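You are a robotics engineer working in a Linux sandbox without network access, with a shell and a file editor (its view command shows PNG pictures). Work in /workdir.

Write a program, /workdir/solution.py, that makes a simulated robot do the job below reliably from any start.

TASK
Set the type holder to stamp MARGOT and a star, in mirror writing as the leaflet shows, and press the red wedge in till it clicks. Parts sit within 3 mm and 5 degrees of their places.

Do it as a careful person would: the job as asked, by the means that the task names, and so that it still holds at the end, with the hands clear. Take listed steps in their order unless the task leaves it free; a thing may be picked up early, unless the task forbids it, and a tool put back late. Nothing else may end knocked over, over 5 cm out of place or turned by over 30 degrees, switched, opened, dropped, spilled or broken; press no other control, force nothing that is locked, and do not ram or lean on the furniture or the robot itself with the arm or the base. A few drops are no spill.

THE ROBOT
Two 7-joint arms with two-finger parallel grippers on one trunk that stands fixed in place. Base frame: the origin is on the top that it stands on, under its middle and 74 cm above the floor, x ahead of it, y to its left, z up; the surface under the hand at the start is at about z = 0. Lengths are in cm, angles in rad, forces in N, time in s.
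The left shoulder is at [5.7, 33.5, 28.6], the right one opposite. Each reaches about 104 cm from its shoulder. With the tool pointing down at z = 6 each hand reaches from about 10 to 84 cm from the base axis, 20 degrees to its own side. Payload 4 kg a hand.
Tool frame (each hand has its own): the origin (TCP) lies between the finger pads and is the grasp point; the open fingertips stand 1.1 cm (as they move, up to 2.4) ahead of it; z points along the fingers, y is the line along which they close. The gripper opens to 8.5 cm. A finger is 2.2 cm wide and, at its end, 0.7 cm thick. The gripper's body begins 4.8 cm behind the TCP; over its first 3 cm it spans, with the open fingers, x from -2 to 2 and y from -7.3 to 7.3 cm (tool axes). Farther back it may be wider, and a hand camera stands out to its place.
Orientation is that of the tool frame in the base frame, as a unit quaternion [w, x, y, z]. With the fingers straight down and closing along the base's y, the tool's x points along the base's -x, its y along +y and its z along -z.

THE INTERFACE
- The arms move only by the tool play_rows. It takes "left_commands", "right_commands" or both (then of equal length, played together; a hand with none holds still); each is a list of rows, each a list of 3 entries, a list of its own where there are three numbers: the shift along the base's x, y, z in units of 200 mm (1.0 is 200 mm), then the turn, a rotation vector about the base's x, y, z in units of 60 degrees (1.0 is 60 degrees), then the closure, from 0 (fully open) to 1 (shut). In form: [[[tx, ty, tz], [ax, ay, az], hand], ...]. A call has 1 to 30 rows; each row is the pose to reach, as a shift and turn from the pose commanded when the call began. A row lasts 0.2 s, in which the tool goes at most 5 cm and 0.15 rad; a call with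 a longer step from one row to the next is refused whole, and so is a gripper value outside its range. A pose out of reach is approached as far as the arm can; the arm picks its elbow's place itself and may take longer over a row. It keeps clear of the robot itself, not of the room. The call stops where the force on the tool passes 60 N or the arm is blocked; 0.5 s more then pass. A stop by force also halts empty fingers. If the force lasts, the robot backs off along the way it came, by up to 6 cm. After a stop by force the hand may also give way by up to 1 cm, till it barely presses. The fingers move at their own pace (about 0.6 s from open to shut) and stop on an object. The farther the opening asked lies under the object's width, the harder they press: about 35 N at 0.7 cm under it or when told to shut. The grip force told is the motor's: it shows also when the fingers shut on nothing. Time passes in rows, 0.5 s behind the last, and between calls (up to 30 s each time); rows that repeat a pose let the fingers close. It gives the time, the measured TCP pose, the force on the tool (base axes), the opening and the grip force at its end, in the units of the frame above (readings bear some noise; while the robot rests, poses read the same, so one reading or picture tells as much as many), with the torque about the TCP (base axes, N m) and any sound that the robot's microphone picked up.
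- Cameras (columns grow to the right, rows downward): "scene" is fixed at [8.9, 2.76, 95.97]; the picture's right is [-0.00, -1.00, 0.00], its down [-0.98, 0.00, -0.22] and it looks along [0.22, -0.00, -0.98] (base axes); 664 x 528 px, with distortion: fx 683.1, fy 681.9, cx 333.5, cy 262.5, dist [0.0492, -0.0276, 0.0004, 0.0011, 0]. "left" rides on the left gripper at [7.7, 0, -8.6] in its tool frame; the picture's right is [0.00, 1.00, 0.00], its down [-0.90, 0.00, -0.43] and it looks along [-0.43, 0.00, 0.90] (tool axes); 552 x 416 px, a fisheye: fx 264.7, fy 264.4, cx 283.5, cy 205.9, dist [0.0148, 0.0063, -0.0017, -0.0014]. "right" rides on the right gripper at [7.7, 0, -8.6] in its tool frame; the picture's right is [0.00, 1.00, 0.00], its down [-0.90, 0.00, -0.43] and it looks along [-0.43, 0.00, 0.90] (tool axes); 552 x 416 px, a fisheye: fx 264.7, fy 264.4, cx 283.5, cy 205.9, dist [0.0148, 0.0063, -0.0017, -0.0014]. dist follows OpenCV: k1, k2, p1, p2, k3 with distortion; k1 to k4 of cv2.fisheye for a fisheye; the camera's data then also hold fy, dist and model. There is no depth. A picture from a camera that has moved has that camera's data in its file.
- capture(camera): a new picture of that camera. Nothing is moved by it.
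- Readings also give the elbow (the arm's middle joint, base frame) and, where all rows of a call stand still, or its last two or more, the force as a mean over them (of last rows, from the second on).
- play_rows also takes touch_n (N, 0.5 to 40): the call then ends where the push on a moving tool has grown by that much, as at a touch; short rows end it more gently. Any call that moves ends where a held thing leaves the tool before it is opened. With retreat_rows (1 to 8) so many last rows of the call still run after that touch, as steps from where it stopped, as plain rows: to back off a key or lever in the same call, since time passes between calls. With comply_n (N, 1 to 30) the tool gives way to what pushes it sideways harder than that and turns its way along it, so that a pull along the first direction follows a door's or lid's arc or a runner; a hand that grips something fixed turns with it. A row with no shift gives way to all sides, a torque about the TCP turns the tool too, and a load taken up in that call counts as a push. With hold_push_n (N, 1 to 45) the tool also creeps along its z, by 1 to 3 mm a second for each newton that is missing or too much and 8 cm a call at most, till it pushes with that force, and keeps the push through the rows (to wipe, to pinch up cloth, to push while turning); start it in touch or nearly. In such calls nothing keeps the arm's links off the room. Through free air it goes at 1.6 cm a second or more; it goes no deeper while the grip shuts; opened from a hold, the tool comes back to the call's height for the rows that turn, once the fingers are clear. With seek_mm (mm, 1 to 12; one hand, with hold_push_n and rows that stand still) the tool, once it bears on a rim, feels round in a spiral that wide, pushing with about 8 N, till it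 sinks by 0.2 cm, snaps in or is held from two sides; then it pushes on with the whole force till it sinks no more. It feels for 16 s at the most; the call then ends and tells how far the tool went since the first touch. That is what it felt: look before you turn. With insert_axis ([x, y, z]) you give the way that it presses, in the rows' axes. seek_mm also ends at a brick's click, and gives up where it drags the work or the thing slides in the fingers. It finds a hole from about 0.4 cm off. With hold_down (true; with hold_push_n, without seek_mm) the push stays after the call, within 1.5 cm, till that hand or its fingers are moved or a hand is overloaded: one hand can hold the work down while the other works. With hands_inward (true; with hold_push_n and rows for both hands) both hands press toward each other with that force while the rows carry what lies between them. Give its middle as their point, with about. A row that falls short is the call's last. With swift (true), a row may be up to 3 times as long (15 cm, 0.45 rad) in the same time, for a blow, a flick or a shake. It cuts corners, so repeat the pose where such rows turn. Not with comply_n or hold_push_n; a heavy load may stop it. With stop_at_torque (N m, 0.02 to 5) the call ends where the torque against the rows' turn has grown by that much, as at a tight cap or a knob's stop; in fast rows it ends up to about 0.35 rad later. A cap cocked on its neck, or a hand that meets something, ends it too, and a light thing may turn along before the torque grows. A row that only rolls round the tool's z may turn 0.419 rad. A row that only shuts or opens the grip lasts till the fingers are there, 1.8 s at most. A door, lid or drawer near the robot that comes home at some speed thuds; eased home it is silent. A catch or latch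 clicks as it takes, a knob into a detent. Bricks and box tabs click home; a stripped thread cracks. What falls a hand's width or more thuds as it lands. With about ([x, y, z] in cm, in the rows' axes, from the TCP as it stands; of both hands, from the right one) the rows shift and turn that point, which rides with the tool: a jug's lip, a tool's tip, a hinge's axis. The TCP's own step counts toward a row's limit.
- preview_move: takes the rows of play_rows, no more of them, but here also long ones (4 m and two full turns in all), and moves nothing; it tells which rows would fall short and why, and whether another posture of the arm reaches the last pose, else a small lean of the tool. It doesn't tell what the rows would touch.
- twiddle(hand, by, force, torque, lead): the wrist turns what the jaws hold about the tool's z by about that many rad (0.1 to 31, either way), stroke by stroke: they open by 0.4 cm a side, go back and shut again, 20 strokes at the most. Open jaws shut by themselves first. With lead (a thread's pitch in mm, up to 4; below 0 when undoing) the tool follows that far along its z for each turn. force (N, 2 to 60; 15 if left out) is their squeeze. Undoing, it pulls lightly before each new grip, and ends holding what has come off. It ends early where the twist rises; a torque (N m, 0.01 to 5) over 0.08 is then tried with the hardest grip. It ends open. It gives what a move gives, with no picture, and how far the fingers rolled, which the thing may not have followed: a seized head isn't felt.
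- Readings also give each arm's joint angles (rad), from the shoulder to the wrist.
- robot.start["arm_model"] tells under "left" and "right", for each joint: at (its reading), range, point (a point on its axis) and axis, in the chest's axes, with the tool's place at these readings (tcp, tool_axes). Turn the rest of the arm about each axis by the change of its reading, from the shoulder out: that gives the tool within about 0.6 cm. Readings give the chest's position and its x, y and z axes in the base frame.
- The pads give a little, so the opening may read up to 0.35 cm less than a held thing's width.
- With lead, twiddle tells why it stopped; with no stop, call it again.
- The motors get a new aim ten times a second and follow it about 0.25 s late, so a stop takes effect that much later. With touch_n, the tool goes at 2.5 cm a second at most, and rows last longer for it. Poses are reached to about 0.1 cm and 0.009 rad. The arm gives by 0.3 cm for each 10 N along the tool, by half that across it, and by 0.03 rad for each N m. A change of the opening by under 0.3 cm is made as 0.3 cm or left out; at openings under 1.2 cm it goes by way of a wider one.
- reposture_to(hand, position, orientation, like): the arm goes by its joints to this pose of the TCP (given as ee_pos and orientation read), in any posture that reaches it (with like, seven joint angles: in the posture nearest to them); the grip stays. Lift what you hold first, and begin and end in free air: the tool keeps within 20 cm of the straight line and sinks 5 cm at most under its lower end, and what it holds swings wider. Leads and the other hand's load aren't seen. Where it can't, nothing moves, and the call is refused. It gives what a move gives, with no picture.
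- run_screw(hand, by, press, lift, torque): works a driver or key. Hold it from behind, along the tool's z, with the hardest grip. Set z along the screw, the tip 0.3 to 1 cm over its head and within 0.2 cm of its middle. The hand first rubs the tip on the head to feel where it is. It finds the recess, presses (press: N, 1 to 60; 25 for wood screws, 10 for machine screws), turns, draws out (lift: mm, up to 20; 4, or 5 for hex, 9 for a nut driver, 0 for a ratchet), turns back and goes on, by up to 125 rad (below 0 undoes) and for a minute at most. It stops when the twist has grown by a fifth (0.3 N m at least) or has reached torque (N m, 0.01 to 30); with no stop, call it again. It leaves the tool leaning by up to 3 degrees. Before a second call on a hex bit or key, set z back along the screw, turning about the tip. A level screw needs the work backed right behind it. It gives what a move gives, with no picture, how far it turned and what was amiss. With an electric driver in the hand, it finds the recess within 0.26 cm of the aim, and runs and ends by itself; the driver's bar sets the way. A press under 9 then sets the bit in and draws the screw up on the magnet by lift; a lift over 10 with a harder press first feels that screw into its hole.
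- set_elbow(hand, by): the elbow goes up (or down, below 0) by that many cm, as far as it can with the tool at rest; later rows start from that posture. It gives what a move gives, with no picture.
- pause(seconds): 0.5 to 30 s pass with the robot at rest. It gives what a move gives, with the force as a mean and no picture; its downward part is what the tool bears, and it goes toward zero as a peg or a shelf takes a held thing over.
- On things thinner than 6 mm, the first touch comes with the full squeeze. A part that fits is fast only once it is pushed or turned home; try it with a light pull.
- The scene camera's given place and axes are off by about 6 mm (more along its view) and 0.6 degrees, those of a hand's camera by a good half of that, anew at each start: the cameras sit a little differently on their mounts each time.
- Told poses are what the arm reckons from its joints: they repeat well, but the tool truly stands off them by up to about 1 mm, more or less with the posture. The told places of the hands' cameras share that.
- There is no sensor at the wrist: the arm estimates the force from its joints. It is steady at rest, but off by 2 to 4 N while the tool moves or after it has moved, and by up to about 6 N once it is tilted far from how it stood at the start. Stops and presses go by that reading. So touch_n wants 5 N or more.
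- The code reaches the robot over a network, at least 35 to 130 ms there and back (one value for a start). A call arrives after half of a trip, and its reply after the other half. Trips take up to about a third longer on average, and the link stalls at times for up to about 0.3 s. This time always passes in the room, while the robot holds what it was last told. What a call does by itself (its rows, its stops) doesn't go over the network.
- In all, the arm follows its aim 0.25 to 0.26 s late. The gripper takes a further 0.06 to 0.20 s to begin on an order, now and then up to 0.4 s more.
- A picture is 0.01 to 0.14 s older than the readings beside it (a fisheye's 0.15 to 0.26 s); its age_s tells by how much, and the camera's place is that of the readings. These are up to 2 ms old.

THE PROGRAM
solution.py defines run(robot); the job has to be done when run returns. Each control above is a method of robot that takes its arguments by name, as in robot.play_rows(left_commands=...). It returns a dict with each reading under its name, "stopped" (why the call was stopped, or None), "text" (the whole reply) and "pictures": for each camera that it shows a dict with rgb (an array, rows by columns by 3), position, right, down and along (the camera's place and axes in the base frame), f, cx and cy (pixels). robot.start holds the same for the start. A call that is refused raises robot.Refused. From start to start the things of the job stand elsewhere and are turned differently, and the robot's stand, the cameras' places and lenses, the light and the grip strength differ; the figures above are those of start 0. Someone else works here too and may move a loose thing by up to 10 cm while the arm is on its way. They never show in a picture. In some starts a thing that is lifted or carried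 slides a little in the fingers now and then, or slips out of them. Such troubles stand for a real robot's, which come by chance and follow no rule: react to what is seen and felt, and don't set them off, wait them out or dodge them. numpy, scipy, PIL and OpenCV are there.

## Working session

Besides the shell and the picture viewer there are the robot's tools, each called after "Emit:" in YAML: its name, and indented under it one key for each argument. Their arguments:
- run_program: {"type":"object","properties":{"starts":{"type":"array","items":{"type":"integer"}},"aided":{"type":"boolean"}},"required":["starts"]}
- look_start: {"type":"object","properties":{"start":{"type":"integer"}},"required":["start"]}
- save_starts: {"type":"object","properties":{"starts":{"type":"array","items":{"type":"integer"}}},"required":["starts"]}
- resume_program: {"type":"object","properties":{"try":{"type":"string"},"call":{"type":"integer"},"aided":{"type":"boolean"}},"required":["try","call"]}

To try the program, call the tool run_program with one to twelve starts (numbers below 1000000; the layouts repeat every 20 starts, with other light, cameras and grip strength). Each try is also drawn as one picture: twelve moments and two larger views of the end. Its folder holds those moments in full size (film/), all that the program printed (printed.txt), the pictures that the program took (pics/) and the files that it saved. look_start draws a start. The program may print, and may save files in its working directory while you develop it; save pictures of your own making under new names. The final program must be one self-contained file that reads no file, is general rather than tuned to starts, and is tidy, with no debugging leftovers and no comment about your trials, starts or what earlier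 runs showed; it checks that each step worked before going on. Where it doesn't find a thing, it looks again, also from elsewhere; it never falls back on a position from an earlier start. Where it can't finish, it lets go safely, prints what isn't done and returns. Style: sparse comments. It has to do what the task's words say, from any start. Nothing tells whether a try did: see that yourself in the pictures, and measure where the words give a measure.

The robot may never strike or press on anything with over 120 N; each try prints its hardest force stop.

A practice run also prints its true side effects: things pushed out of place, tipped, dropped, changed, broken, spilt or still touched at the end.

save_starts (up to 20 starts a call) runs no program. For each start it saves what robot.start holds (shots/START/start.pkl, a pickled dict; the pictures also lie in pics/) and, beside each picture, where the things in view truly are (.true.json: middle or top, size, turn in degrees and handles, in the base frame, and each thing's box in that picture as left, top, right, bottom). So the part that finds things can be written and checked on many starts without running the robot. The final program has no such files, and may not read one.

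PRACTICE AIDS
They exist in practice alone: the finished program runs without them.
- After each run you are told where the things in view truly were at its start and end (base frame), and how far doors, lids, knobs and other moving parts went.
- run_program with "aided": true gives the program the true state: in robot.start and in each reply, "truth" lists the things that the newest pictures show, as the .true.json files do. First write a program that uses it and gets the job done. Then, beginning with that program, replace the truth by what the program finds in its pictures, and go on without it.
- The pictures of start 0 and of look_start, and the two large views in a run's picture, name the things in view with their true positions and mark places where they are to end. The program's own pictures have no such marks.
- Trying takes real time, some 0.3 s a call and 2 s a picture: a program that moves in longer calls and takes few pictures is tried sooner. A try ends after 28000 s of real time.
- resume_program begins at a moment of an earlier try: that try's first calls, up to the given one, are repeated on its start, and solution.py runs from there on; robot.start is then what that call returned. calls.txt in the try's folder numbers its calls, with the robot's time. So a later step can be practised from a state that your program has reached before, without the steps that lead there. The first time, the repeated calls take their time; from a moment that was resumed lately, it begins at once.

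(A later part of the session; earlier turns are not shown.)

```bash
cd /workdir/src; cat d_room.py e_fit.py
```

```text
def box_gaps(pose, size, points):
    outside = np.abs((points - pose.p) @ pose.R) - size / 2
    return np.linalg.norm(np.maximum(outside, 0), axis=-1) + np.minimum(outside.max(-1), 0)


class Room:
    """The walls beside and behind the table and the leaflets that lean on it, as pictures show them."""
    PITCH, WALL_GAP, LEAN, LEAFLET_TOP = 0.5, 3.2, 0.5, 27.0

    def __init__(self):
        self.grid = level_grid(-10, 90, -80, 80, self.PITCH, 0)
        self.free = self.grid[..., 0] < 30
        self.wood = np.zeros_like(self.free)
        self.votes = np.zeros(self.free.shape)

    def add(self, view):
        shown = view.shows(self.grid) & (view.detail(self.grid) > 1.5)
        red, green, blue = np.moveaxis(view.colours(self.grid), -1, 0)
        wood = shown & (red > 1.5 * blue) & (green > 0.67 * red) & (green < 0.9 * red) & (red > 45)
        wood = morph(wood.astype(np.uint8), cv2.MORPH_OPEN, 7) > 0
        if wood.sum() < 200:
            return
        paper = ((blue > 1.45 * np.median(blue[wood])) | ~shown).astype(np.uint8)
        paper = morph(morph(paper, cv2.MORPH_CLOSE, 5), cv2.MORPH_OPEN, 15)
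        self.free |= (paper == 0) & (morph(wood.astype(np.uint8), cv2.MORPH_CLOSE, 15) > 0)
        self.votes += shown * np.where(paper, -1, 1)
        self.wood |= wood & (self.grid[..., 0] > 15)

    def settle(self):
        if not self.wood.any():
            raise Trouble('the table is not to be seen')
        x, y, _ = self.grid[self.wood].T
        self.right, self.back = y.min() - self.WALL_GAP, x.max() + self.WALL_GAP
        blocked = ~self.free & (self.votes <= 0) & (self.grid[..., 1] > y.min() + 2)
        self.blocked = np.logical_or.accumulate(morph(blocked.astype(np.uint8), cv2.MORPH_OPEN, 9) > 0, 0)
        distance = ndimage.distance_transform_edt
        self.gaps = (distance(~self.blocked) - distance(self.blocked)) * self.PITCH

    def leaflet_gap(self, points):
        x, y, z = np.moveaxis(points - self.grid[0, 0], -1, 0)
        cells = np.array([x - self.LEAN * np.minimum(z, self.LEAFLET_TOP), y]) / self.PITCH
        beside = ndimage.map_coordinates(self.gaps, cells.reshape(2, -1), order=1, mode='nearest')
        return np.maximum(0.9 * beside.reshape(z.shape), z - self.LEAFLET_TOP)

    def wall_gap(self, points):
        return np.minimum(points[..., 1] - self.right, self.back - points[..., 0])

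    def in_sight(self, eye, points):
        """Whether no leaflet covers these points, seen from eye."""
        shown = self.leaflet_gap(points) > -0.5
        for z in (5, 10, 15, 20, 26):
            if z < eye[2]:
                share = (z - points[..., 2:]) / (eye[2] - points[..., 2:])
                shown &= self.leaflet_gap(points + share * (eye - points)) > 0
        return shown


def arc(x, y, rx, ry, start, end):
    angles = np.radians(np.linspace(start, end, 20))
    return list(zip(x + rx * np.cos(angles), y + ry * np.sin(angles)))


# The mirrored letters' centre lines on the types' faces.
TALL, STAR_MIDDLE = 0.665, np.array([0, -0.088, 0])
STROKES = dict(
    T=[[(-0.385, TALL), (0.385, TALL)], [(0, TALL), (0, -TALL)]],
    O=[arc(0, 0, 0.695, TALL, 0, 360)],
    G=[arc(0, 0, 0.535, TALL, 134, -160) + [(-0.53, -0.06), (-0.06, -0.06)]],
    R=[[(0.47, -TALL), (0.47, TALL)] + arc(0.01, 0.303, 0.44, 0.362, 90, 270) + [(0.47, -0.06)],
       [(-0.01, -0.06), (-0.47, -TALL)]],
    A=[[(-0.615, -TALL), (0, TALL), (0.615, -TALL)], [(-0.4, -0.27), (0.4, -0.27)]],
    M=[[(-0.815, -TALL), (-0.815, TALL), (0, -0.335), (0.815, TALL), (0.815, -TALL)]],
    K=[[(0.47, -TALL), (0.47, TALL)], [(0.47, -0.1), (-0.47, TALL)], [(0.12, 0.15), (-0.47, -TALL)]],
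    L=[[(0.315, TALL), (0.315, -TALL), (-0.315, -TALL)]])


def draw_glyph(name):
    image = np.zeros((301, 301), np.uint8)
    if name == 'star':
        angles = np.pi / 2 + np.arange(10) * np.pi / 5
        outline = np.tile([0.92, 0.38], 5)[:, None] * np.c_[np.cos(angles), np.sin(angles)] + STAR_MIDDLE[:2]
        cv2.fillPoly(image, [(150.5 + 100 * outline).astype(np.int32)], 1)
    else:
        cv2.polylines(image, [(150.5 + 100 * np.array(line)).astype(np.int32) for line in STROKES[name]], False, 1, 29)
    return cv2.GaussianBlur(image.astype(np.float32), (0, 0), 7)


GLYPHS = {name: draw_glyph(name) for name in TYPE_WIDTH}


def ink(name, points):
    return ndimage.map_coordinates(GLYPHS[name], 150 + 100 * points[:, 1::-1].T, order=1)


def brightness(colours):
    return colours[..., 0] + colours[..., 1]


def glyph_probe(name):
    """Points on a type's face, and the function that rates their colours."""
    half = SIZE[name] / 2
    face = level_grid(0.12 - half[0], half[0] - 0.1, -0.98, 1, 0.098, half[2]).reshape(-1, 3)
    pattern = ink(name, face)
    pattern = unit(pattern - pattern.mean())

    def rate(colours):
        values = brightness(colours)
        return unit(values - values.mean(1, keepdims=True)) @ pattern

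    return face, rate


def straddles(view, pose, edges):
    """Pairs of points on both sides of the edges, about a pixel away; the first lies left of its edge."""
    edges = np.array(edges, float)
    along = edges[:, 1] - edges[:, 0]
    points = edges[:, :1] + np.linspace(0.12, 0.88, 7)[:, None] * along[:, None]
    rays = pose.inverse().at(view.camera.p) - points
    aside = unit(np.cross(rays, along[:, None])) * np.linalg.norm(rays, axis=-1, keepdims=True) / view.picture['f']
    return np.stack([points + aside, points - aside], 2)


def body_edges(name, eye):
    """The edges of a part's body that show from eye, in its own frame."""
    x, y, z = SIZE[name] / 2
    top = z - RELIEF * (name in TYPE_WIDTH)
    foot = [(-x, -z), (x, -z)]
    if name == 'wedge':
        foot = [(-x, CHAMFER - z), (CHAMFER - x, -z), (x - CHAMFER, -z), (x, CHAMFER - z)]
    corners = np.array([(a, 0, c) for a, c in foot + [(x, top), (-x, top)]])
    following = np.roll(corners, -1, 0)
    facing = np.sum(np.cross(Y, following - corners) * (eye - corners), 1) > 0
    edges = [(a - y * Y, a + y * Y) for a, shown in zip(corners, facing | np.roll(facing, 1)) if shown]
    for side in (-1, 1):
        edges += [(a + side * y * Y, b + side * y * Y) for a, b, shown in zip(corners, following, facing)
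                  if shown or side * eye[1] > y]
    return np.array(edges)


def body_probe(view, name, pose):
    edges = body_edges(name, pose.inverse().at(view.camera.p))
    weights = np.sqrt(np.linalg.norm(edges[:, 1] - edges[:, 0], axis=1))

    def rate(colours):
        steps = np.linalg.norm((colours[..., 0, :] - colours[..., 1, :]).mean(2), axis=-1)
        return np.sqrt(steps + 4) @ weights / weights.sum() - 2

    return straddles(view, pose, edges), rate


def holder_edges(view, pose):
    """The pieces of the rim's outline that show, run so that the metal lies to the left, and which are ends."""
    marks = np.linspace(-END_WALL, CHANNEL + END_WALL, 13)
    outline = [(x, -HALF_WIDTH) for x in marks] + [(marks[-1], y) for y in (-0.7, 0.7)]
    outline += [(x, HALF_WIDTH) for x in marks[::-1]] + [(marks[0], y) for y in (0.7, -0.7)]
    outline = np.c_[outline, np.full(len(outline), RIM)]
    following = np.roll(outline, -1, 0)
    pairs = straddles(view, pose, np.stack([outline, following], 1))
    shown = view.shows(pose.at(pairs)).all((1, 2))
    return pairs[shown], (outline[:, 0] == following[:, 0])[shown]


def rate_rim(colours):
    steps = (colours[..., 0, 2] - colours[..., 1, 2]).mean(2)
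    return (np.sqrt(np.maximum(steps, -4) + 4) - 2).mean(1)


def fit(view, pose, probe, spread, axes=np.eye(3), rounds=8, first=500):
    """The best-rated pose nearby, and its rating. spread: three shifts and three turns, in axes."""
    points, rate = probe
    if not len(points):
        return pose, 0.0
    offsets = (points.reshape(-1, 3) @ pose.R.T).astype(np.float32)

    def rating(moves):
        turns = turn(moves[:, 3:] @ axes.T).astype(np.float32)
        placed = (pose.p + moves[:, :3] @ axes.T)[:, None] + offsets @ turns.transpose(0, 2, 1)
        return rate(view.colours(placed).reshape(len(moves), *points.shape))

    spread = np.array(spread, float)
    best, shape = np.zeros(6), np.diag(spread)
    for count in [first] + [120] * (rounds - 1):
        moves = best + RNG.standard_normal((count, len(shape))) @ shape
        moves[0] = best
        ratings = rating(moves)
        order = np.argsort(-ratings)
        best = moves[order[0]]
        shape = np.vstack([0.3 * shape, (moves[order[1:12]] - best) / 4])
    return Pose(pose.p + axes @ best[:3], turn(axes @ best[3:]) @ pose.R), float(ratings.max())


def on_level(shift, yaw):
    return [shift, shift, 0, 0, 0, yaw]


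def fit_body(view, name, pose, shift, yaw):
    pose, _ = fit(view, pose, body_probe(view, name, pose), on_level(shift, yaw), rounds=4)
    return fit(view, pose, body_probe(view, name, pose), on_level(0.05, 0.03), rounds=5)


def fit_holder(view, pose, shift):
    """The holder's pose, how well its sides or its ends match (the worse), and how many edges show."""
    for scale in (shift, 0.05):
        pairs, ends = holder_edges(view, pose)
        if ends.sum() < 2 or (~ends).sum() < 2:
            return pose, 0.0, 0
        middle = Pose(pairs[~ends, ..., 0].mean() * X, np.eye(3))
        pose, sides = fit(view, pose @ middle, (pairs[~ends] - middle.p, rate_rim), [0, scale, 0, 0, 0, scale / 10],
                          pose.R, rounds=6, first=300)
        pose, end = fit(view, pose @ middle.inverse(), (pairs[ends], rate_rim), [scale, 0, 0, 0, 0, 0], pose.R,
                        rounds=2, first=100)
    return pose, min(sides, 1.5 * end), len(pairs)


def fingers_middle(view, hand, opening):
    """Where along the tool's y the middle between the two grey finger faces appears."""
    across = np.arange(-320, 321) / 100
    faces = np.array([[(1.1, y, z) for y in across] for z in np.linspace(-1, 1.2, 14)])
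    profile = np.log(view.colours(hand.at(faces)).sum(-1).mean(0) + 5)
    rise = np.r_[np.zeros(4), profile[8:] - profile[:-8], np.zeros(4)]
    middle, inner = np.meshgrid(np.arange(280, 361), round(50 * opening) + np.arange(2, 20))
    outer = inner + 53
    score = rise[middle + inner] - rise[middle - inner] + rise[middle - outer] - rise[middle + outer]
    return across[middle.flat[score.argmax()]]
```

```bash
cd /workdir/src; cat f_find.py h_table.py
```

```text
class Thing:
    def __init__(self, name, pose, rating=0.0, detail=0.0):
        self.name, self.pose, self.rating, self.detail = name, pose, rating, detail
        self.mark, self.studied = object(), False

    @property
    def upright(self):
        return self.pose.R[2, 2] > 0.9


class GlyphBank:
    """All glyphs at all turns, for normalised correlation with square patches."""
    PITCH, REACH = 0.125, 10

    def __init__(self):
        edge = (self.REACH + 0.5) * self.PITCH
        patch = level_grid(-self.REACH * self.PITCH, edge, -self.REACH * self.PITCH, edge, self.PITCH, 0).reshape(-1, 3)
        self.kinds = list(product(TYPE_WIDTH, np.radians(np.arange(0, 360, 10))))
        masks, patterns = [], []
        for name, yaw in self.kinds:
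            face = patch @ turn(yaw * Z)
            mask, pattern = np.all(np.abs(face) < SIZE[name] / 2 - 0.08, 1), ink(name, face)
            masks.append(mask)
            patterns.append(unit(mask * (pattern - pattern[mask].mean())))
        self.masks, self.patterns = np.float32(masks).T, np.float32(patterns).T

    def match(self, patches):
        spread = patches ** 2 @ self.masks - (patches @ self.masks) ** 2 / self.masks.sum(0)
        return patches @ self.patterns / np.sqrt(spread + 100 * self.masks.sum(0))


BANK = GlyphBank()


class Map:
    """A picture laid flat at one height."""

    def __init__(self, view, room, pitch, z):
        x, y, height = view.camera.p
        reach = height + 14
        self.view, self.pitch = view, pitch
        self.grid = level_grid(max(x - reach, -6), min(x + reach, room.back - 3), max(y - reach, room.right + 2),
                               min(y + reach, 46), pitch, z)
        self.rgb = view.colours(self.grid)
        in_sight = room.in_sight(view.camera.p, self.grid[::4, ::4]).repeat(4, 0).repeat(4, 1)
        self.usable = view.shows(self.grid) & in_sight[:len(self.grid), :self.grid.shape[1]]

    def blobs(self, mask, least, most):
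        count, labels, stats, _ = cv2.connectedComponentsWithStats((mask & self.usable).astype(np.uint8))
        return [self.grid[labels == i] for i in range(1, count) if least < stats[i, 4] * self.pitch ** 2 < most]


def find_types(view, room, z=2.5):
    flat = Map(view, room, BANK.PITCH, z)
    light = brightness(flat.rgb)
    strokes = morph(light, cv2.MORPH_TOPHAT, 9) / (light + 20) * (flat.rgb[..., 0] > 1.25 * flat.rgb[..., 2])
    whole = morph(flat.usable.astype(np.uint8), cv2.MORPH_ERODE, 17) > 0
    cells = np.argwhere((cv2.blur(np.float32(strokes > 0.2), (13, 13)) > 0.14) & whole & (view.detail(flat.grid) > 4))
    if not len(cells):
        return []
    side = 2 * BANK.REACH + 1
    patches = np.lib.stride_tricks.sliding_window_view(np.pad(light, BANK.REACH, 'edge'), (side, side))
    ratings = np.vstack([BANK.match(patches[tuple(some.T)].reshape(len(some), -1))
                         for some in np.array_split(cells, len(cells) // 4000 + 1)])
    places, best, found = flat.grid[tuple(cells.T)], ratings.max(1), []
    while best.max() > 0.7:
        i = best.argmax()
        distance = np.linalg.norm(places - places[i], axis=1)
        best[distance < 1.5] = 0
        near = np.flatnonzero(distance < 0.5)
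        by_name = ratings[near].reshape(len(near), len(TYPE_WIDTH), -1)
        rivals = []
        for n in np.argsort(-by_name.max((0, 2)))[:2]:
            cell, k = np.unravel_index(by_name[:, n].argmax(), by_name[:, n].shape)
            name, yaw = BANK.kinds[n * by_name.shape[2] + k]
            pose = flat_pose(*places[near[cell], :2], z - SIZE[name][2] / 2, yaw)
            if not rivals or by_name[cell, n, k] > rivals[0].rating - 0.2:
                pose, rating = fit(view, pose, glyph_probe(name), on_level(0.05, 0.06), rounds=4)
                rivals.append(Thing(name, pose, rating, view.detail(places[i])))
        found.append(max(rivals, key=lambda thing: thing.rating))
    return [thing for thing in found if thing.rating > 0.84]


def resting_poses(name, yaw):
    """The ways in which a block can rest that look different."""
    turns = [np.eye(3), turn(-np.pi / 2 * Y)] + [turn(np.pi / 2 * X)] * (name != 'spacer')
    return [Pose(extent(name, R)[2] / 2 * Z, turn(yaw * Z) @ R) for R in turns]


def top_colour(view, name, pose):
    top = pose.p + extent(name, pose.R)[2] / 2 * Z
    return view.colours(top + level_grid(-0.3, 0.4, -0.3, 0.4, 0.15, 0)).mean((0, 1))


def is_block(view, name, pose, rating):
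    red, green, blue = top_colour(view, name, pose)
    return (rating > 4.8 and blue > 0.76 * red) if name == 'spacer' else (rating > 3.2 and red > 1.6 * green)


def fit_block(view, name, blob):
    """The resting pose whose edges suit the picture best, at a patch of the part's colour."""
    centre = blob.mean(0)
    guesses = []
    for yaw in np.radians(np.arange(0, 180, 15)):
        for pose in resting_poses(name, yaw):
            pose = Pose(view.at_height(centre, 1.4 * pose.p[2]) * [1, 1, 0] + pose.p, pose.R)
            pose, rating = fit(view, pose, body_probe(view, name, pose), on_level(0.3, 0.08), rounds=1, first=150)
            guesses.append((rating, pose))
    guesses.sort(key=lambda guess: -guess[0])
    pose, rating = max((fit_body(view, name, pose, 0.1, 0.08) for _, pose in guesses[:4]), key=lambda f: f[1])
    return Thing(name, pose, rating, view.detail(pose.p))


def find_blocks(view, room):
    flat = Map(view, room, 0.2, 1.6)
    red, green, blue = np.moveaxis(flat.rgb, -1, 0)
    table = np.median(blue[flat.usable])
    white = (blue > 1.5 * table) & (blue > 0.7 * red)
    scarlet = (red > 2.1 * green) & (red > 40) & (blue > 0.55 * green)
    found = []
    for name, mask, least, most in (('spacer', white, 1.3, 11), ('wedge', scarlet, 3, 16)):
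        for blob in flat.blobs(mask & (view.detail(flat.grid) > 3.5), least, most):
            corners = blob.mean(0) + 1.5 * np.array([[X, -X, Y, -Y]])
            if np.ptp(blob, axis=0).max() < 5.5 and view.shows(corners).all():
                found.append(fit_block(view, name, blob))
    return [thing for thing in found if is_block(view, thing.name, thing.pose, thing.rating)]


def find_holder(view, room):
    flat = Map(view, room, 0.4, RIM)
    red, green, blue = np.moveaxis(flat.rgb, -1, 0)
    metal = np.float32(np.clip(blue / np.median(blue[flat.usable]) - 1.1, 0, 0.5) * 2 * flat.usable)
    brown = np.float32((red > 1.42 * green) & (red < 2.4 * green) & flat.usable)
    around = level_grid(-20, 20.1, -20, 20.1, 0.4, 0)
    guesses = []
    for yaw in np.radians(np.arange(0, 360, 5)):
        u, v = np.moveaxis((around @ turn(yaw * Z))[..., :2], -1, 0)
        beyond = np.maximum(np.abs(u) - CHANNEL / 2 - END_WALL, np.abs(v) - HALF_WIDTH)
        rim, skirt = (beyond > -0.9) & (beyond < 0), (beyond > 0.5) & (beyond < 1.8)
        handle = (u > -19.4) & (u < -12) & (np.abs(v) < 0.8)
        score = sum(cv2.filter2D(image, -1, np.float32(kernel), borderType=cv2.BORDER_CONSTANT) for image, kernel in
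                    ((metal, rim / rim.sum() - skirt / skirt.sum()), (brown, 0.5 * handle / handle.sum())))
        x, y, _ = flat.grid.reshape(-1, 3)[score.argmax()]
        guesses.append((score.max(), flat_pose(x, y, 0, yaw) @ Pose(-CHANNEL / 2 * X, np.eye(3))))
    pose, rating, edges = fit_holder(view, max(guesses, key=lambda guess: guess[0])[1], 0.2)
    handle = pose.at([[(x, 0, 1.3) for x in np.arange(-10, -3.5, 0.5)]])
    red, green, _ = view.colours(handle)[0].T
    if rating > 4 and edges >= 12 and np.mean((red > 1.38 * green) & view.shows(handle)) > 0.35:
        return Thing('holder', pose, rating, edges * view.detail(pose.at(CHANNEL / 2 * X)))
    return None


def square_up(view, name, pose):
    """The star's and the O's glyphs don't tell how their bodies are turned; the bodies' edges do."""
    if name not in ('star', 'O'):
        return pose
    middle = Pose(STAR_MIDDLE * (name == 'star'), np.eye(3))
    turns = np.arange(5) * 0.4 * np.pi if name == 'star' else np.radians(np.arange(0, 180, 4))
    rated = []
    for angle in turns:
        guess = pose @ middle @ flat_pose(0, 0, 0, angle) @ middle.inverse()
        rated.append(fit(view, guess, body_probe(view, name, guess), on_level(0.004, 0.015), rounds=1, first=20))
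    return max(rated, key=lambda f: f[1])[0]


def best_end(views, name, pose):
    """The wedge's pose or its reverse, whichever puts the chamfered foot where the pictures show it."""
    ends = [pose, Pose(pose.p, pose.R @ turn(np.pi * Y))]
    fits = [[fit_body(view, name, end, 0.12, 0.03) for view in views] for end in ends]
    return max(fits, key=lambda each: sum(rating for _, rating in each))[-1][0]


def slot(index, gap=0.0):
    """The place of the row's part number index, in the holder's frame."""
    size = SIZE[ROW[index]]
    along = POCKET if ROW[index] == 'wedge' else sum(SIZE[name][0] for name in ROW[:index]) + size[0] / 2 + gap
    return flat_pose(along, 0, FLOOR + size[2] / 2, 0)


def apart(a, b):
    return float(np.linalg.norm((a - b)[:2]))


class Table:
    """What the pictures have told so far: the loose parts, the holder, and how the hands' cameras really sit."""

    def __init__(self, room):
        self.room, self.things, self.holder = room, [], None
        self.seen = np.zeros(room.grid.shape[:2])
        self.sightings, self.doubted, self.filled = [], [], 0

    def named(self, name):
        things = [thing for thing in self.things if thing.name == name]
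        centre = self.holder.pose.p if self.holder else Planner.HUB
        return sorted(things, key=lambda thing: apart(thing.pose.p, centre) - 6 * min(thing.detail, 10))

    def missing(self):
        wanted = ROW[self.filled:]
        names = {name for name in wanted if len(self.named(name)) < wanted.count(name)}
        return names | ({'holder'} if self.holder is None else set())

    def on_holder(self, view, point):
        if self.holder is None:
            return False
        x, y, _ = self.holder.pose.inverse().at(view.at_height(point, 2.6))
        return -4 < x < CHANNEL + 1.2 and abs(y) < HALF_WIDTH + 0.3

    def take_in(self, view, holder=False):
        """Updates the things from a picture and returns those that it shows."""
        if holder or self.holder is None:
            found = find_holder(view, self.room)
            if found and (self.holder is None or found.detail > 0.7 * self.holder.detail
                          or apart(found.pose.p, self.holder.pose.p) > 2):
                self.holder = found
                self.things = [thing for thing in self.things if not self.on_holder(view, thing.pose.p)]
        grid = self.room.grid + 2 * Z
        shown = view.shows(grid) & self.room.in_sight(view.camera.p, grid)
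        self.seen = np.maximum(self.seen, view.detail(grid) * (morph(np.uint8(shown), cv2.MORPH_ERODE, 9) > 0))
        news = [new for new in find_types(view, self.room) + find_blocks(view, self.room)
                if not self.on_holder(view, new.pose.p)]
        shown = [thing for thing in (self.merge(view, new) for new in news) if thing]
        for thing in shown:
            if thing.name in TYPE_WIDTH and thing.detail > 6 and thing.rating > 0.9:
                self.things = [other for other in self.things if other.name != thing.name or other in shown]
        self.adjust_cameras()
        return shown

    def merge(self, view, new):
        if new.detail < 10 and any(name == new.name and apart(new.pose.p, p) < 2 for name, p in self.doubted):
            return None
        old = next((thing for thing in self.things if apart(thing.pose.p, new.pose.p) < 1.6), None)
        if old and old.name != new.name:
            if old.detail > new.detail:
                return None
            self.things.remove(old)
            old = None
        if old is None:
            self.things.append(new)
        elif new.detail > 0.85 * old.detail and not old.studied:
            old.pose, old.rating, old.detail = new.pose, new.rating, new.detail
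        if new.name in TYPE_WIDTH and new.detail > 5:
            mark = new.pose.at(SIZE[new.name][2] / 2 * Z + STAR_MIDDLE * (new.name == 'star'))
            self.sightings.append(((old or new).mark, view, view.camera.inverse().at(mark)))
        return old or new

    def forget(self, thing):
        if thing in self.things:
            self.things.remove(thing)

    def adjust_cameras(self):
        """Corrects the cameras' mounts so that all sightings of each unmoved type agree."""
        if not self.sightings:
            return
        first, blocks, seen_at, sigmas = {}, [], [], []

        def columns(key, sigma):
            if key not in first:
                first[key] = len(sigmas)
                sigmas.extend(sigma)
            return slice(first[key], first[key] + len(sigma))

        for mark, view, local in self.sightings:
            ray = view.told.R @ local
            ray *= (2.5 - view.told.p[2]) / ray[2]
            flatten = (np.eye(3) - np.outer(ray, Z) / ray[2])[:2]
            effect = np.hstack([flatten @ view.told.R, flatten @ np.cross(view.told.R.T, ray).T])
            blocks.append([(columns(id(view.mount), [0.3] * 3 + [0.005] * 3), effect),
                           (columns(view, [0.04] * 3 + [0.0012] * 3), effect), (columns(mark, [1e3] * 2), -np.eye(2))])
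            seen_at.append((view.told.p + ray)[:2])
        A = np.zeros((len(blocks), 2, len(sigmas)))
        for row, entries in zip(A, blocks):
            for where, block in entries:
                row[:, where] = block
        seen_at, weights = np.array(seen_at), np.full(len(A), 1 / 0.05)
        for _ in range(4):
            weighted = (A * weights[:, None, None]).reshape(-1, len(sigmas))
            x = np.linalg.solve(weighted.T @ weighted + np.diag(np.array(sigmas) ** -2.0),
                                -weighted.T @ (seen_at * weights[:, None]).ravel())
            weights = 1 / np.hypot(0.05, 0.7 * np.linalg.norm(A @ x + seen_at, axis=1))
        for _, view, _ in self.sightings:
            view.mount[:] = x[columns(id(view.mount), [0] * 6)]

    def boxes(self, margin, but=None, holder=True):
        boxes = [(thing.pose, SIZE[thing.name]) for thing in self.things if thing is not but]
        if holder and self.holder:
            row = sum(SIZE[name][0] for name in ROW[:self.filled])
            for middle, size in (((CHANNEL / 2, 0, 1), (CHANNEL + 2 * END_WALL, 2 * HALF_WIDTH, RIM)),
                                 ((-6, 0, 1.1), (10.5, 1.9, 2.2)), ((row / 2, 0, 1.65), (row, 2.2, 3.3 * (row > 0)))):
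                boxes.append((self.holder.pose @ flat_pose(*middle, 0), np.array(size)))
        return [(pose, size + 2 * margin) for pose, size in boxes]

    def free_spots(self, thing):
        """Well-seen places with room around them, the nearest first."""
        spots = np.vstack([thing.pose.p * [1, 1, 0], level_grid(20, 44, -24, 25, 3, 0).reshape(-1, 3)])
        cells = np.clip(((spots - self.room.grid[0, 0]) / self.room.PITCH).astype(int)[:, :2], 0,
                        np.array(self.seen.shape) - 1)
        room = np.min([box_gaps(pose, size, spots + Z) for pose, size in self.boxes(0, thing)] +
                      [self.room.leaflet_gap(spots) - 4], 0)
        spots = spots[(room > 4) & (self.seen[tuple(cells.T)] > 4)]
        return spots[np.argsort(np.linalg.norm(spots - thing.pose.p, axis=1))]
```

```bash
cd /workdir/src; cat g_move.py
```

```text
def glide(start, goal, step=4.5, long_way=False, via=None):
    """Rows from start to goal; the roll about the tool's z may go the long way round."""
    swing = np.cross(start.R[:, 2], goal.R[:, 2])
    swing = unit(swing) * np.arctan2(np.linalg.norm(swing), start.R[:, 2] @ goal.R[:, 2])
    roll = bearing((turn(swing) @ start.R).T @ goal.R[:, 0])
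    roll -= long_way * np.copysign(2 * np.pi, roll)
    via = (start.p + goal.p) / 2 if via is None else via
    length = 2 * max(np.linalg.norm(via - start.p), np.linalg.norm(goal.p - via))
    count = int(np.ceil(max(length / step, np.hypot(np.linalg.norm(swing), roll) / 0.14, 1)))
    return [Pose((1 - s) ** 2 * start.p + 2 * s * (1 - s) * via + s * s * goal.p,
                 turn(s * swing) @ start.R @ turn(s * roll * Z)) for s in np.arange(1, count + 1) / count]


def through(poses, step=4.5):
    return [row for a, b in zip(poses, poses[1:]) for row in glide(a, b, step)]


class Arm:
    def __init__(self, robot, side):
        self.robot, self.side = robot, side
        self.chain = Chain(robot.start, side)
        self.mount = np.zeros(6)
        self.outward = np.sign(self.chain.points[1, 1])
        self.closure, self.load, self.heard = 0.0, None, []
        self.parking, self.parked, self.calibrated = None, False, False
        self.read(robot.start)
        self.aim = self.pose

    def read(self, reply):
        w, x, y, z = reply[self.side + '_orientation']
        self.pose = Pose(np.array(reply[self.side + '_ee_pos']), Rotation.from_quat([x, y, z, w]).as_matrix())
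        self.q = np.array(reply[self.side + '_joint angles'])
        self.opening = reply[self.side + '_opening']
        self.push = reply[self.side + '_ft_force'][2]
        if reply.get('heard'):
            self.heard.append(str(reply['heard']))

    @property
    def heading(self):
        return bearing(np.cross(self.pose.R[:, 1], Z))

    def body(self):
        return self.chain.body(self.q, self.opening)

    def play(self, poses, give=0.8, **options):
        """Runs the rows; returns why they ended early, or None."""
        for first in range(0, len(poses), 30):
            some = poses[first:first + 30]
            rows = [[((pose.p - self.aim.p) / 20).tolist(), (turn_between(self.aim.R, pose.R) * 3 / np.pi).tolist(),
                     self.closure] for pose in some]
            reply = self.robot.play_rows(**{self.side + '_commands': rows}, **options)
            self.read(reply)
            self.aim = some[-1]
            short = 'out of reach' in reply['text'] or np.linalg.norm(self.pose.p - self.aim.p) > give
            if reply['stopped'] or short:
                self.aim = self.pose
                return reply['stopped'] or 'a row fell short'
        return None

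    def move(self, goal, step=4.5, rest=0, give=0.8):
        stop = self.play(glide(self.aim, goal, step) + [goal] * rest, give)
        if stop:
            raise Blocked(stop)

    def feel(self, goal, step, force=7):
        """Moves toward goal until it touches something; returns whether it did."""
        stop = self.play(glide(self.aim, goal, step), touch_n=force)
        if stop and 'force' not in stop:
            raise Blocked(stop)
        return bool(stop)

    def repose(self, q):
        p, R, _, _ = self.chain.forward(q[None])
        x, y, z, w = Rotation.from_matrix(R[0]).as_quat().tolist()
        try:
            reply = self.robot.reposture_to(hand=self.side, position=p[0].tolist(), orientation=[w, x, y, z],
                                            like=q.tolist())
        except self.robot.Refused as refusal:
            return str(refusal)
        self.read(reply)
        self.aim = self.pose
        return reply['stopped'] or (None if np.abs(self.q - q).max() < 0.15 else 'another posture was taken')

    def set_jaws(self, opening):
        self.closure = float(np.clip(1 - opening / 8.55, 0, 1))

    def jaws(self, opening, give=0.8):
        self.set_jaws(opening)
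        self.play([self.aim], give)


# A pose to arrive at and those to follow from there, with the jaws' opening and the boxes to miss on them.
Visit = namedtuple('Visit', 'poses opening boxes')


class Planner:
    """Finds ways on which an arm keeps off the room, the rest of the robot and the things on the table."""
    HUB = np.array([30.0, 0, 0])

    def __init__(self, room):
        self.room = room

    def gaps(self, arm, q, opening, boxes, other, load=None):
        hand = hand_balls(opening)
        if load is not None:
            hand = np.vstack([hand, [*load.grip.inverse().p, 1.7]])
        centres, radii = arm.chain.balls(q, hand)
        links = len(Chain.LINKS)
        gaps = np.minimum(self.room.wall_gap(centres) - 1.2, self.room.leaflet_gap(centres) - 0.6)
        gaps = np.minimum(gaps, centres[..., 2] - np.where(np.arange(len(radii)) < links, 6, 0.1))
        for balls, margin, first in ((MAST, 0.6, 0), (other, 2.0, 0), (arm.chain.column, 0.3, 2)):
            square = (centres ** 2).sum(-1)[..., None] - 2 * centres @ balls[:, :3].T + (balls[:, :3] ** 2).sum(-1)
            nearest = (np.sqrt(np.abs(square)) - balls[:, 3]).min(-1) - margin
            gaps[:, first:] = np.minimum(gaps, nearest)[:, first:]
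        upper_arm = np.linalg.norm(centres[:, links:, None] - centres[:, None, :4], axis=-1).min(-1) - 6.5
        gaps[:, links:] = np.minimum(gaps[:, links:], upper_arm)
        low = centres[..., 2] - radii < 7
        for pose, size in boxes:
            gaps[low] = np.minimum(gaps[low], box_gaps(pose, size, centres[low]))
        return gaps - radii

    def follow(self, arm, q, rows, scene, excuse=0.0):
        """Where postures q end after the rows, and whether they get there unharmed."""
        track, fine = [q], np.ones(len(q), bool)
        for pose in rows:
            q, error = arm.chain.toward(q, pose, 3)
            fine &= (error < 2e-3) & (np.abs(q - track[-1]).max(1) < 0.4)
            fine &= arm.chain.comfortable(q) | ~arm.chain.comfortable(track[0]) & (len(track) < 4)
            if not fine.any():
                return q, fine
            track.append(q)
        track = np.stack(track, 1)[fine]
        track = np.concatenate([track, (track[:, 1:] + track[:, :-1]) / 2], 1)
        clear = self.gaps(arm, track.reshape(-1, 7), *scene) >= excuse
        fine[fine] = clear.reshape(len(track), -1).all(1)
        return q, fine

    def serves(self, arm, q, visit, other):
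        return self.follow(arm, q, through(visit.poses, 1.5), (visit.opening, visit.boxes, other))[1]

    def postures(self, arm, visit, other, near):
        """Postures from which the visit works, the nearest first."""
        if np.linalg.norm(visit.poses[0].at(-31 * Z) - arm.chain.points[1]) > 73:
            return np.zeros((0, 7))
        q = arm.chain.postures(visit.poses[0], near)
        if len(q):
            q = q[self.gaps(arm, q, visit.opening, visit.boxes, other).min(1) >= 0]
        if len(q):
            q = q[self.serves(arm, q, visit, other)]
        return q[np.argsort(effort(q, near))]

    def strain(self, arm, q, other):
        """Grows as the arm's links come near anything."""
        return max(4 - self.gaps(arm, q[None], 3.4, [], other)[0, :len(Chain.LINKS)].min(), 0) / 2

    def route(self, arm, visit, boxes, other):
        """Legs to the visit: lists of rows, or postures to take by the joints."""
        scene = (arm.opening if arm.load else visit.opening, boxes, other, arm.load)
        excuse = np.minimum(self.gaps(arm, arm.q[None], *scene) - 0.1, 0)
        start, goal = arm.aim, visit.poses[0]
        ways = []
        for height, long_way, hub in product((0, 13, 22, 34), (False, True), (False, True)):
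            a, b = start.raised_to(height), goal.raised_to(height)
            across = glide(a, b, long_way=long_way, via=self.HUB + (a.p + b.p) / 2 * Z if hub else None)
            ways.append(corner(start, a) + across + corner(b, goal))
        for rows in sorted(ways, key=len):
            q, fine = self.follow(arm, arm.q[None], rows, scene, excuse)
            if fine[0] and self.serves(arm, q, visit, other)[0]:
                return [rows]
        for height in (15, 26, 11, 36, 0):
            legs = self.route_by_joints(arm, visit, height, scene, excuse)
            if legs:
                return legs
        raise Blocked('there is no free way')

    def route_by_joints(self, arm, visit, height, scene, excuse):
        goal, other = visit.poses[0], scene[2]
        up, down = corner(arm.aim, arm.aim.raised_to(height)), corner(goal.raised_to(height), goal)
        start, fine = self.follow(arm, arm.q[None], up, scene, excuse)
        if not fine[0]:
            start, up = arm.q[None], []
        ends = self.postures(arm, Visit([goal.raised_to(height)] + visit.poses, *visit[1:]), other, start[0])
        if not len(ends):
            return None
        room_left = np.minimum(self.gaps(arm, ends, *scene)[:, :len(Chain.LINKS)].min(1), 4)
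        ends = ends[np.argsort(effort(ends, start[0]) - 0.15 * room_left)][:8]
        for end in ends:
            if self.swings(arm, start[0], end, scene, excuse):
                return [up, end, down]
        stops = []
        for _ in range(10):
            place = RNG.uniform([20, -20, 20], [42, 20, 45]) + 12 * arm.outward * Y
            stops += list(arm.chain.postures(Pose(place, hand_axes(RNG.uniform(0, 2 * np.pi))), start[0])[::6])
        pairs = sorted(product(stops, ends[:4]), key=lambda pair: effort(pair[0], start[0]) + effort(*pair))
        for stop, end in pairs[:150]:
            if self.swings(arm, stop, end, scene, 0) and self.swings(arm, start[0], stop, scene, excuse):
                return [up, stop, end, down]
        return None

    def swings(self, arm, start, end, scene, excuse):
        """Whether the straight way in joint angles is free, and one that reposture_to will take."""
        q = np.linspace(start, end, int(np.abs(end - start).max() / 0.05) + 2)
        p = arm.chain.forward(q)[0]
        if np.linalg.norm(p - np.linspace(p[0], p[-1], len(p)), axis=1).max() > 16 or \
                p[:, 2].min() < min(p[0, 2], p[-1, 2]) - 3.5:
            return False
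        return bool(np.all(self.gaps(arm, q, *scene) >= excuse))


def corner(start, end):
    return [start] + glide(start, end) + [end] if np.linalg.norm(end.p - start.p) > 0.01 else []


def effort(q, start):
    change = np.abs(q - start)
    return change.max(-1) + 0.2 * change.sum(-1)
```

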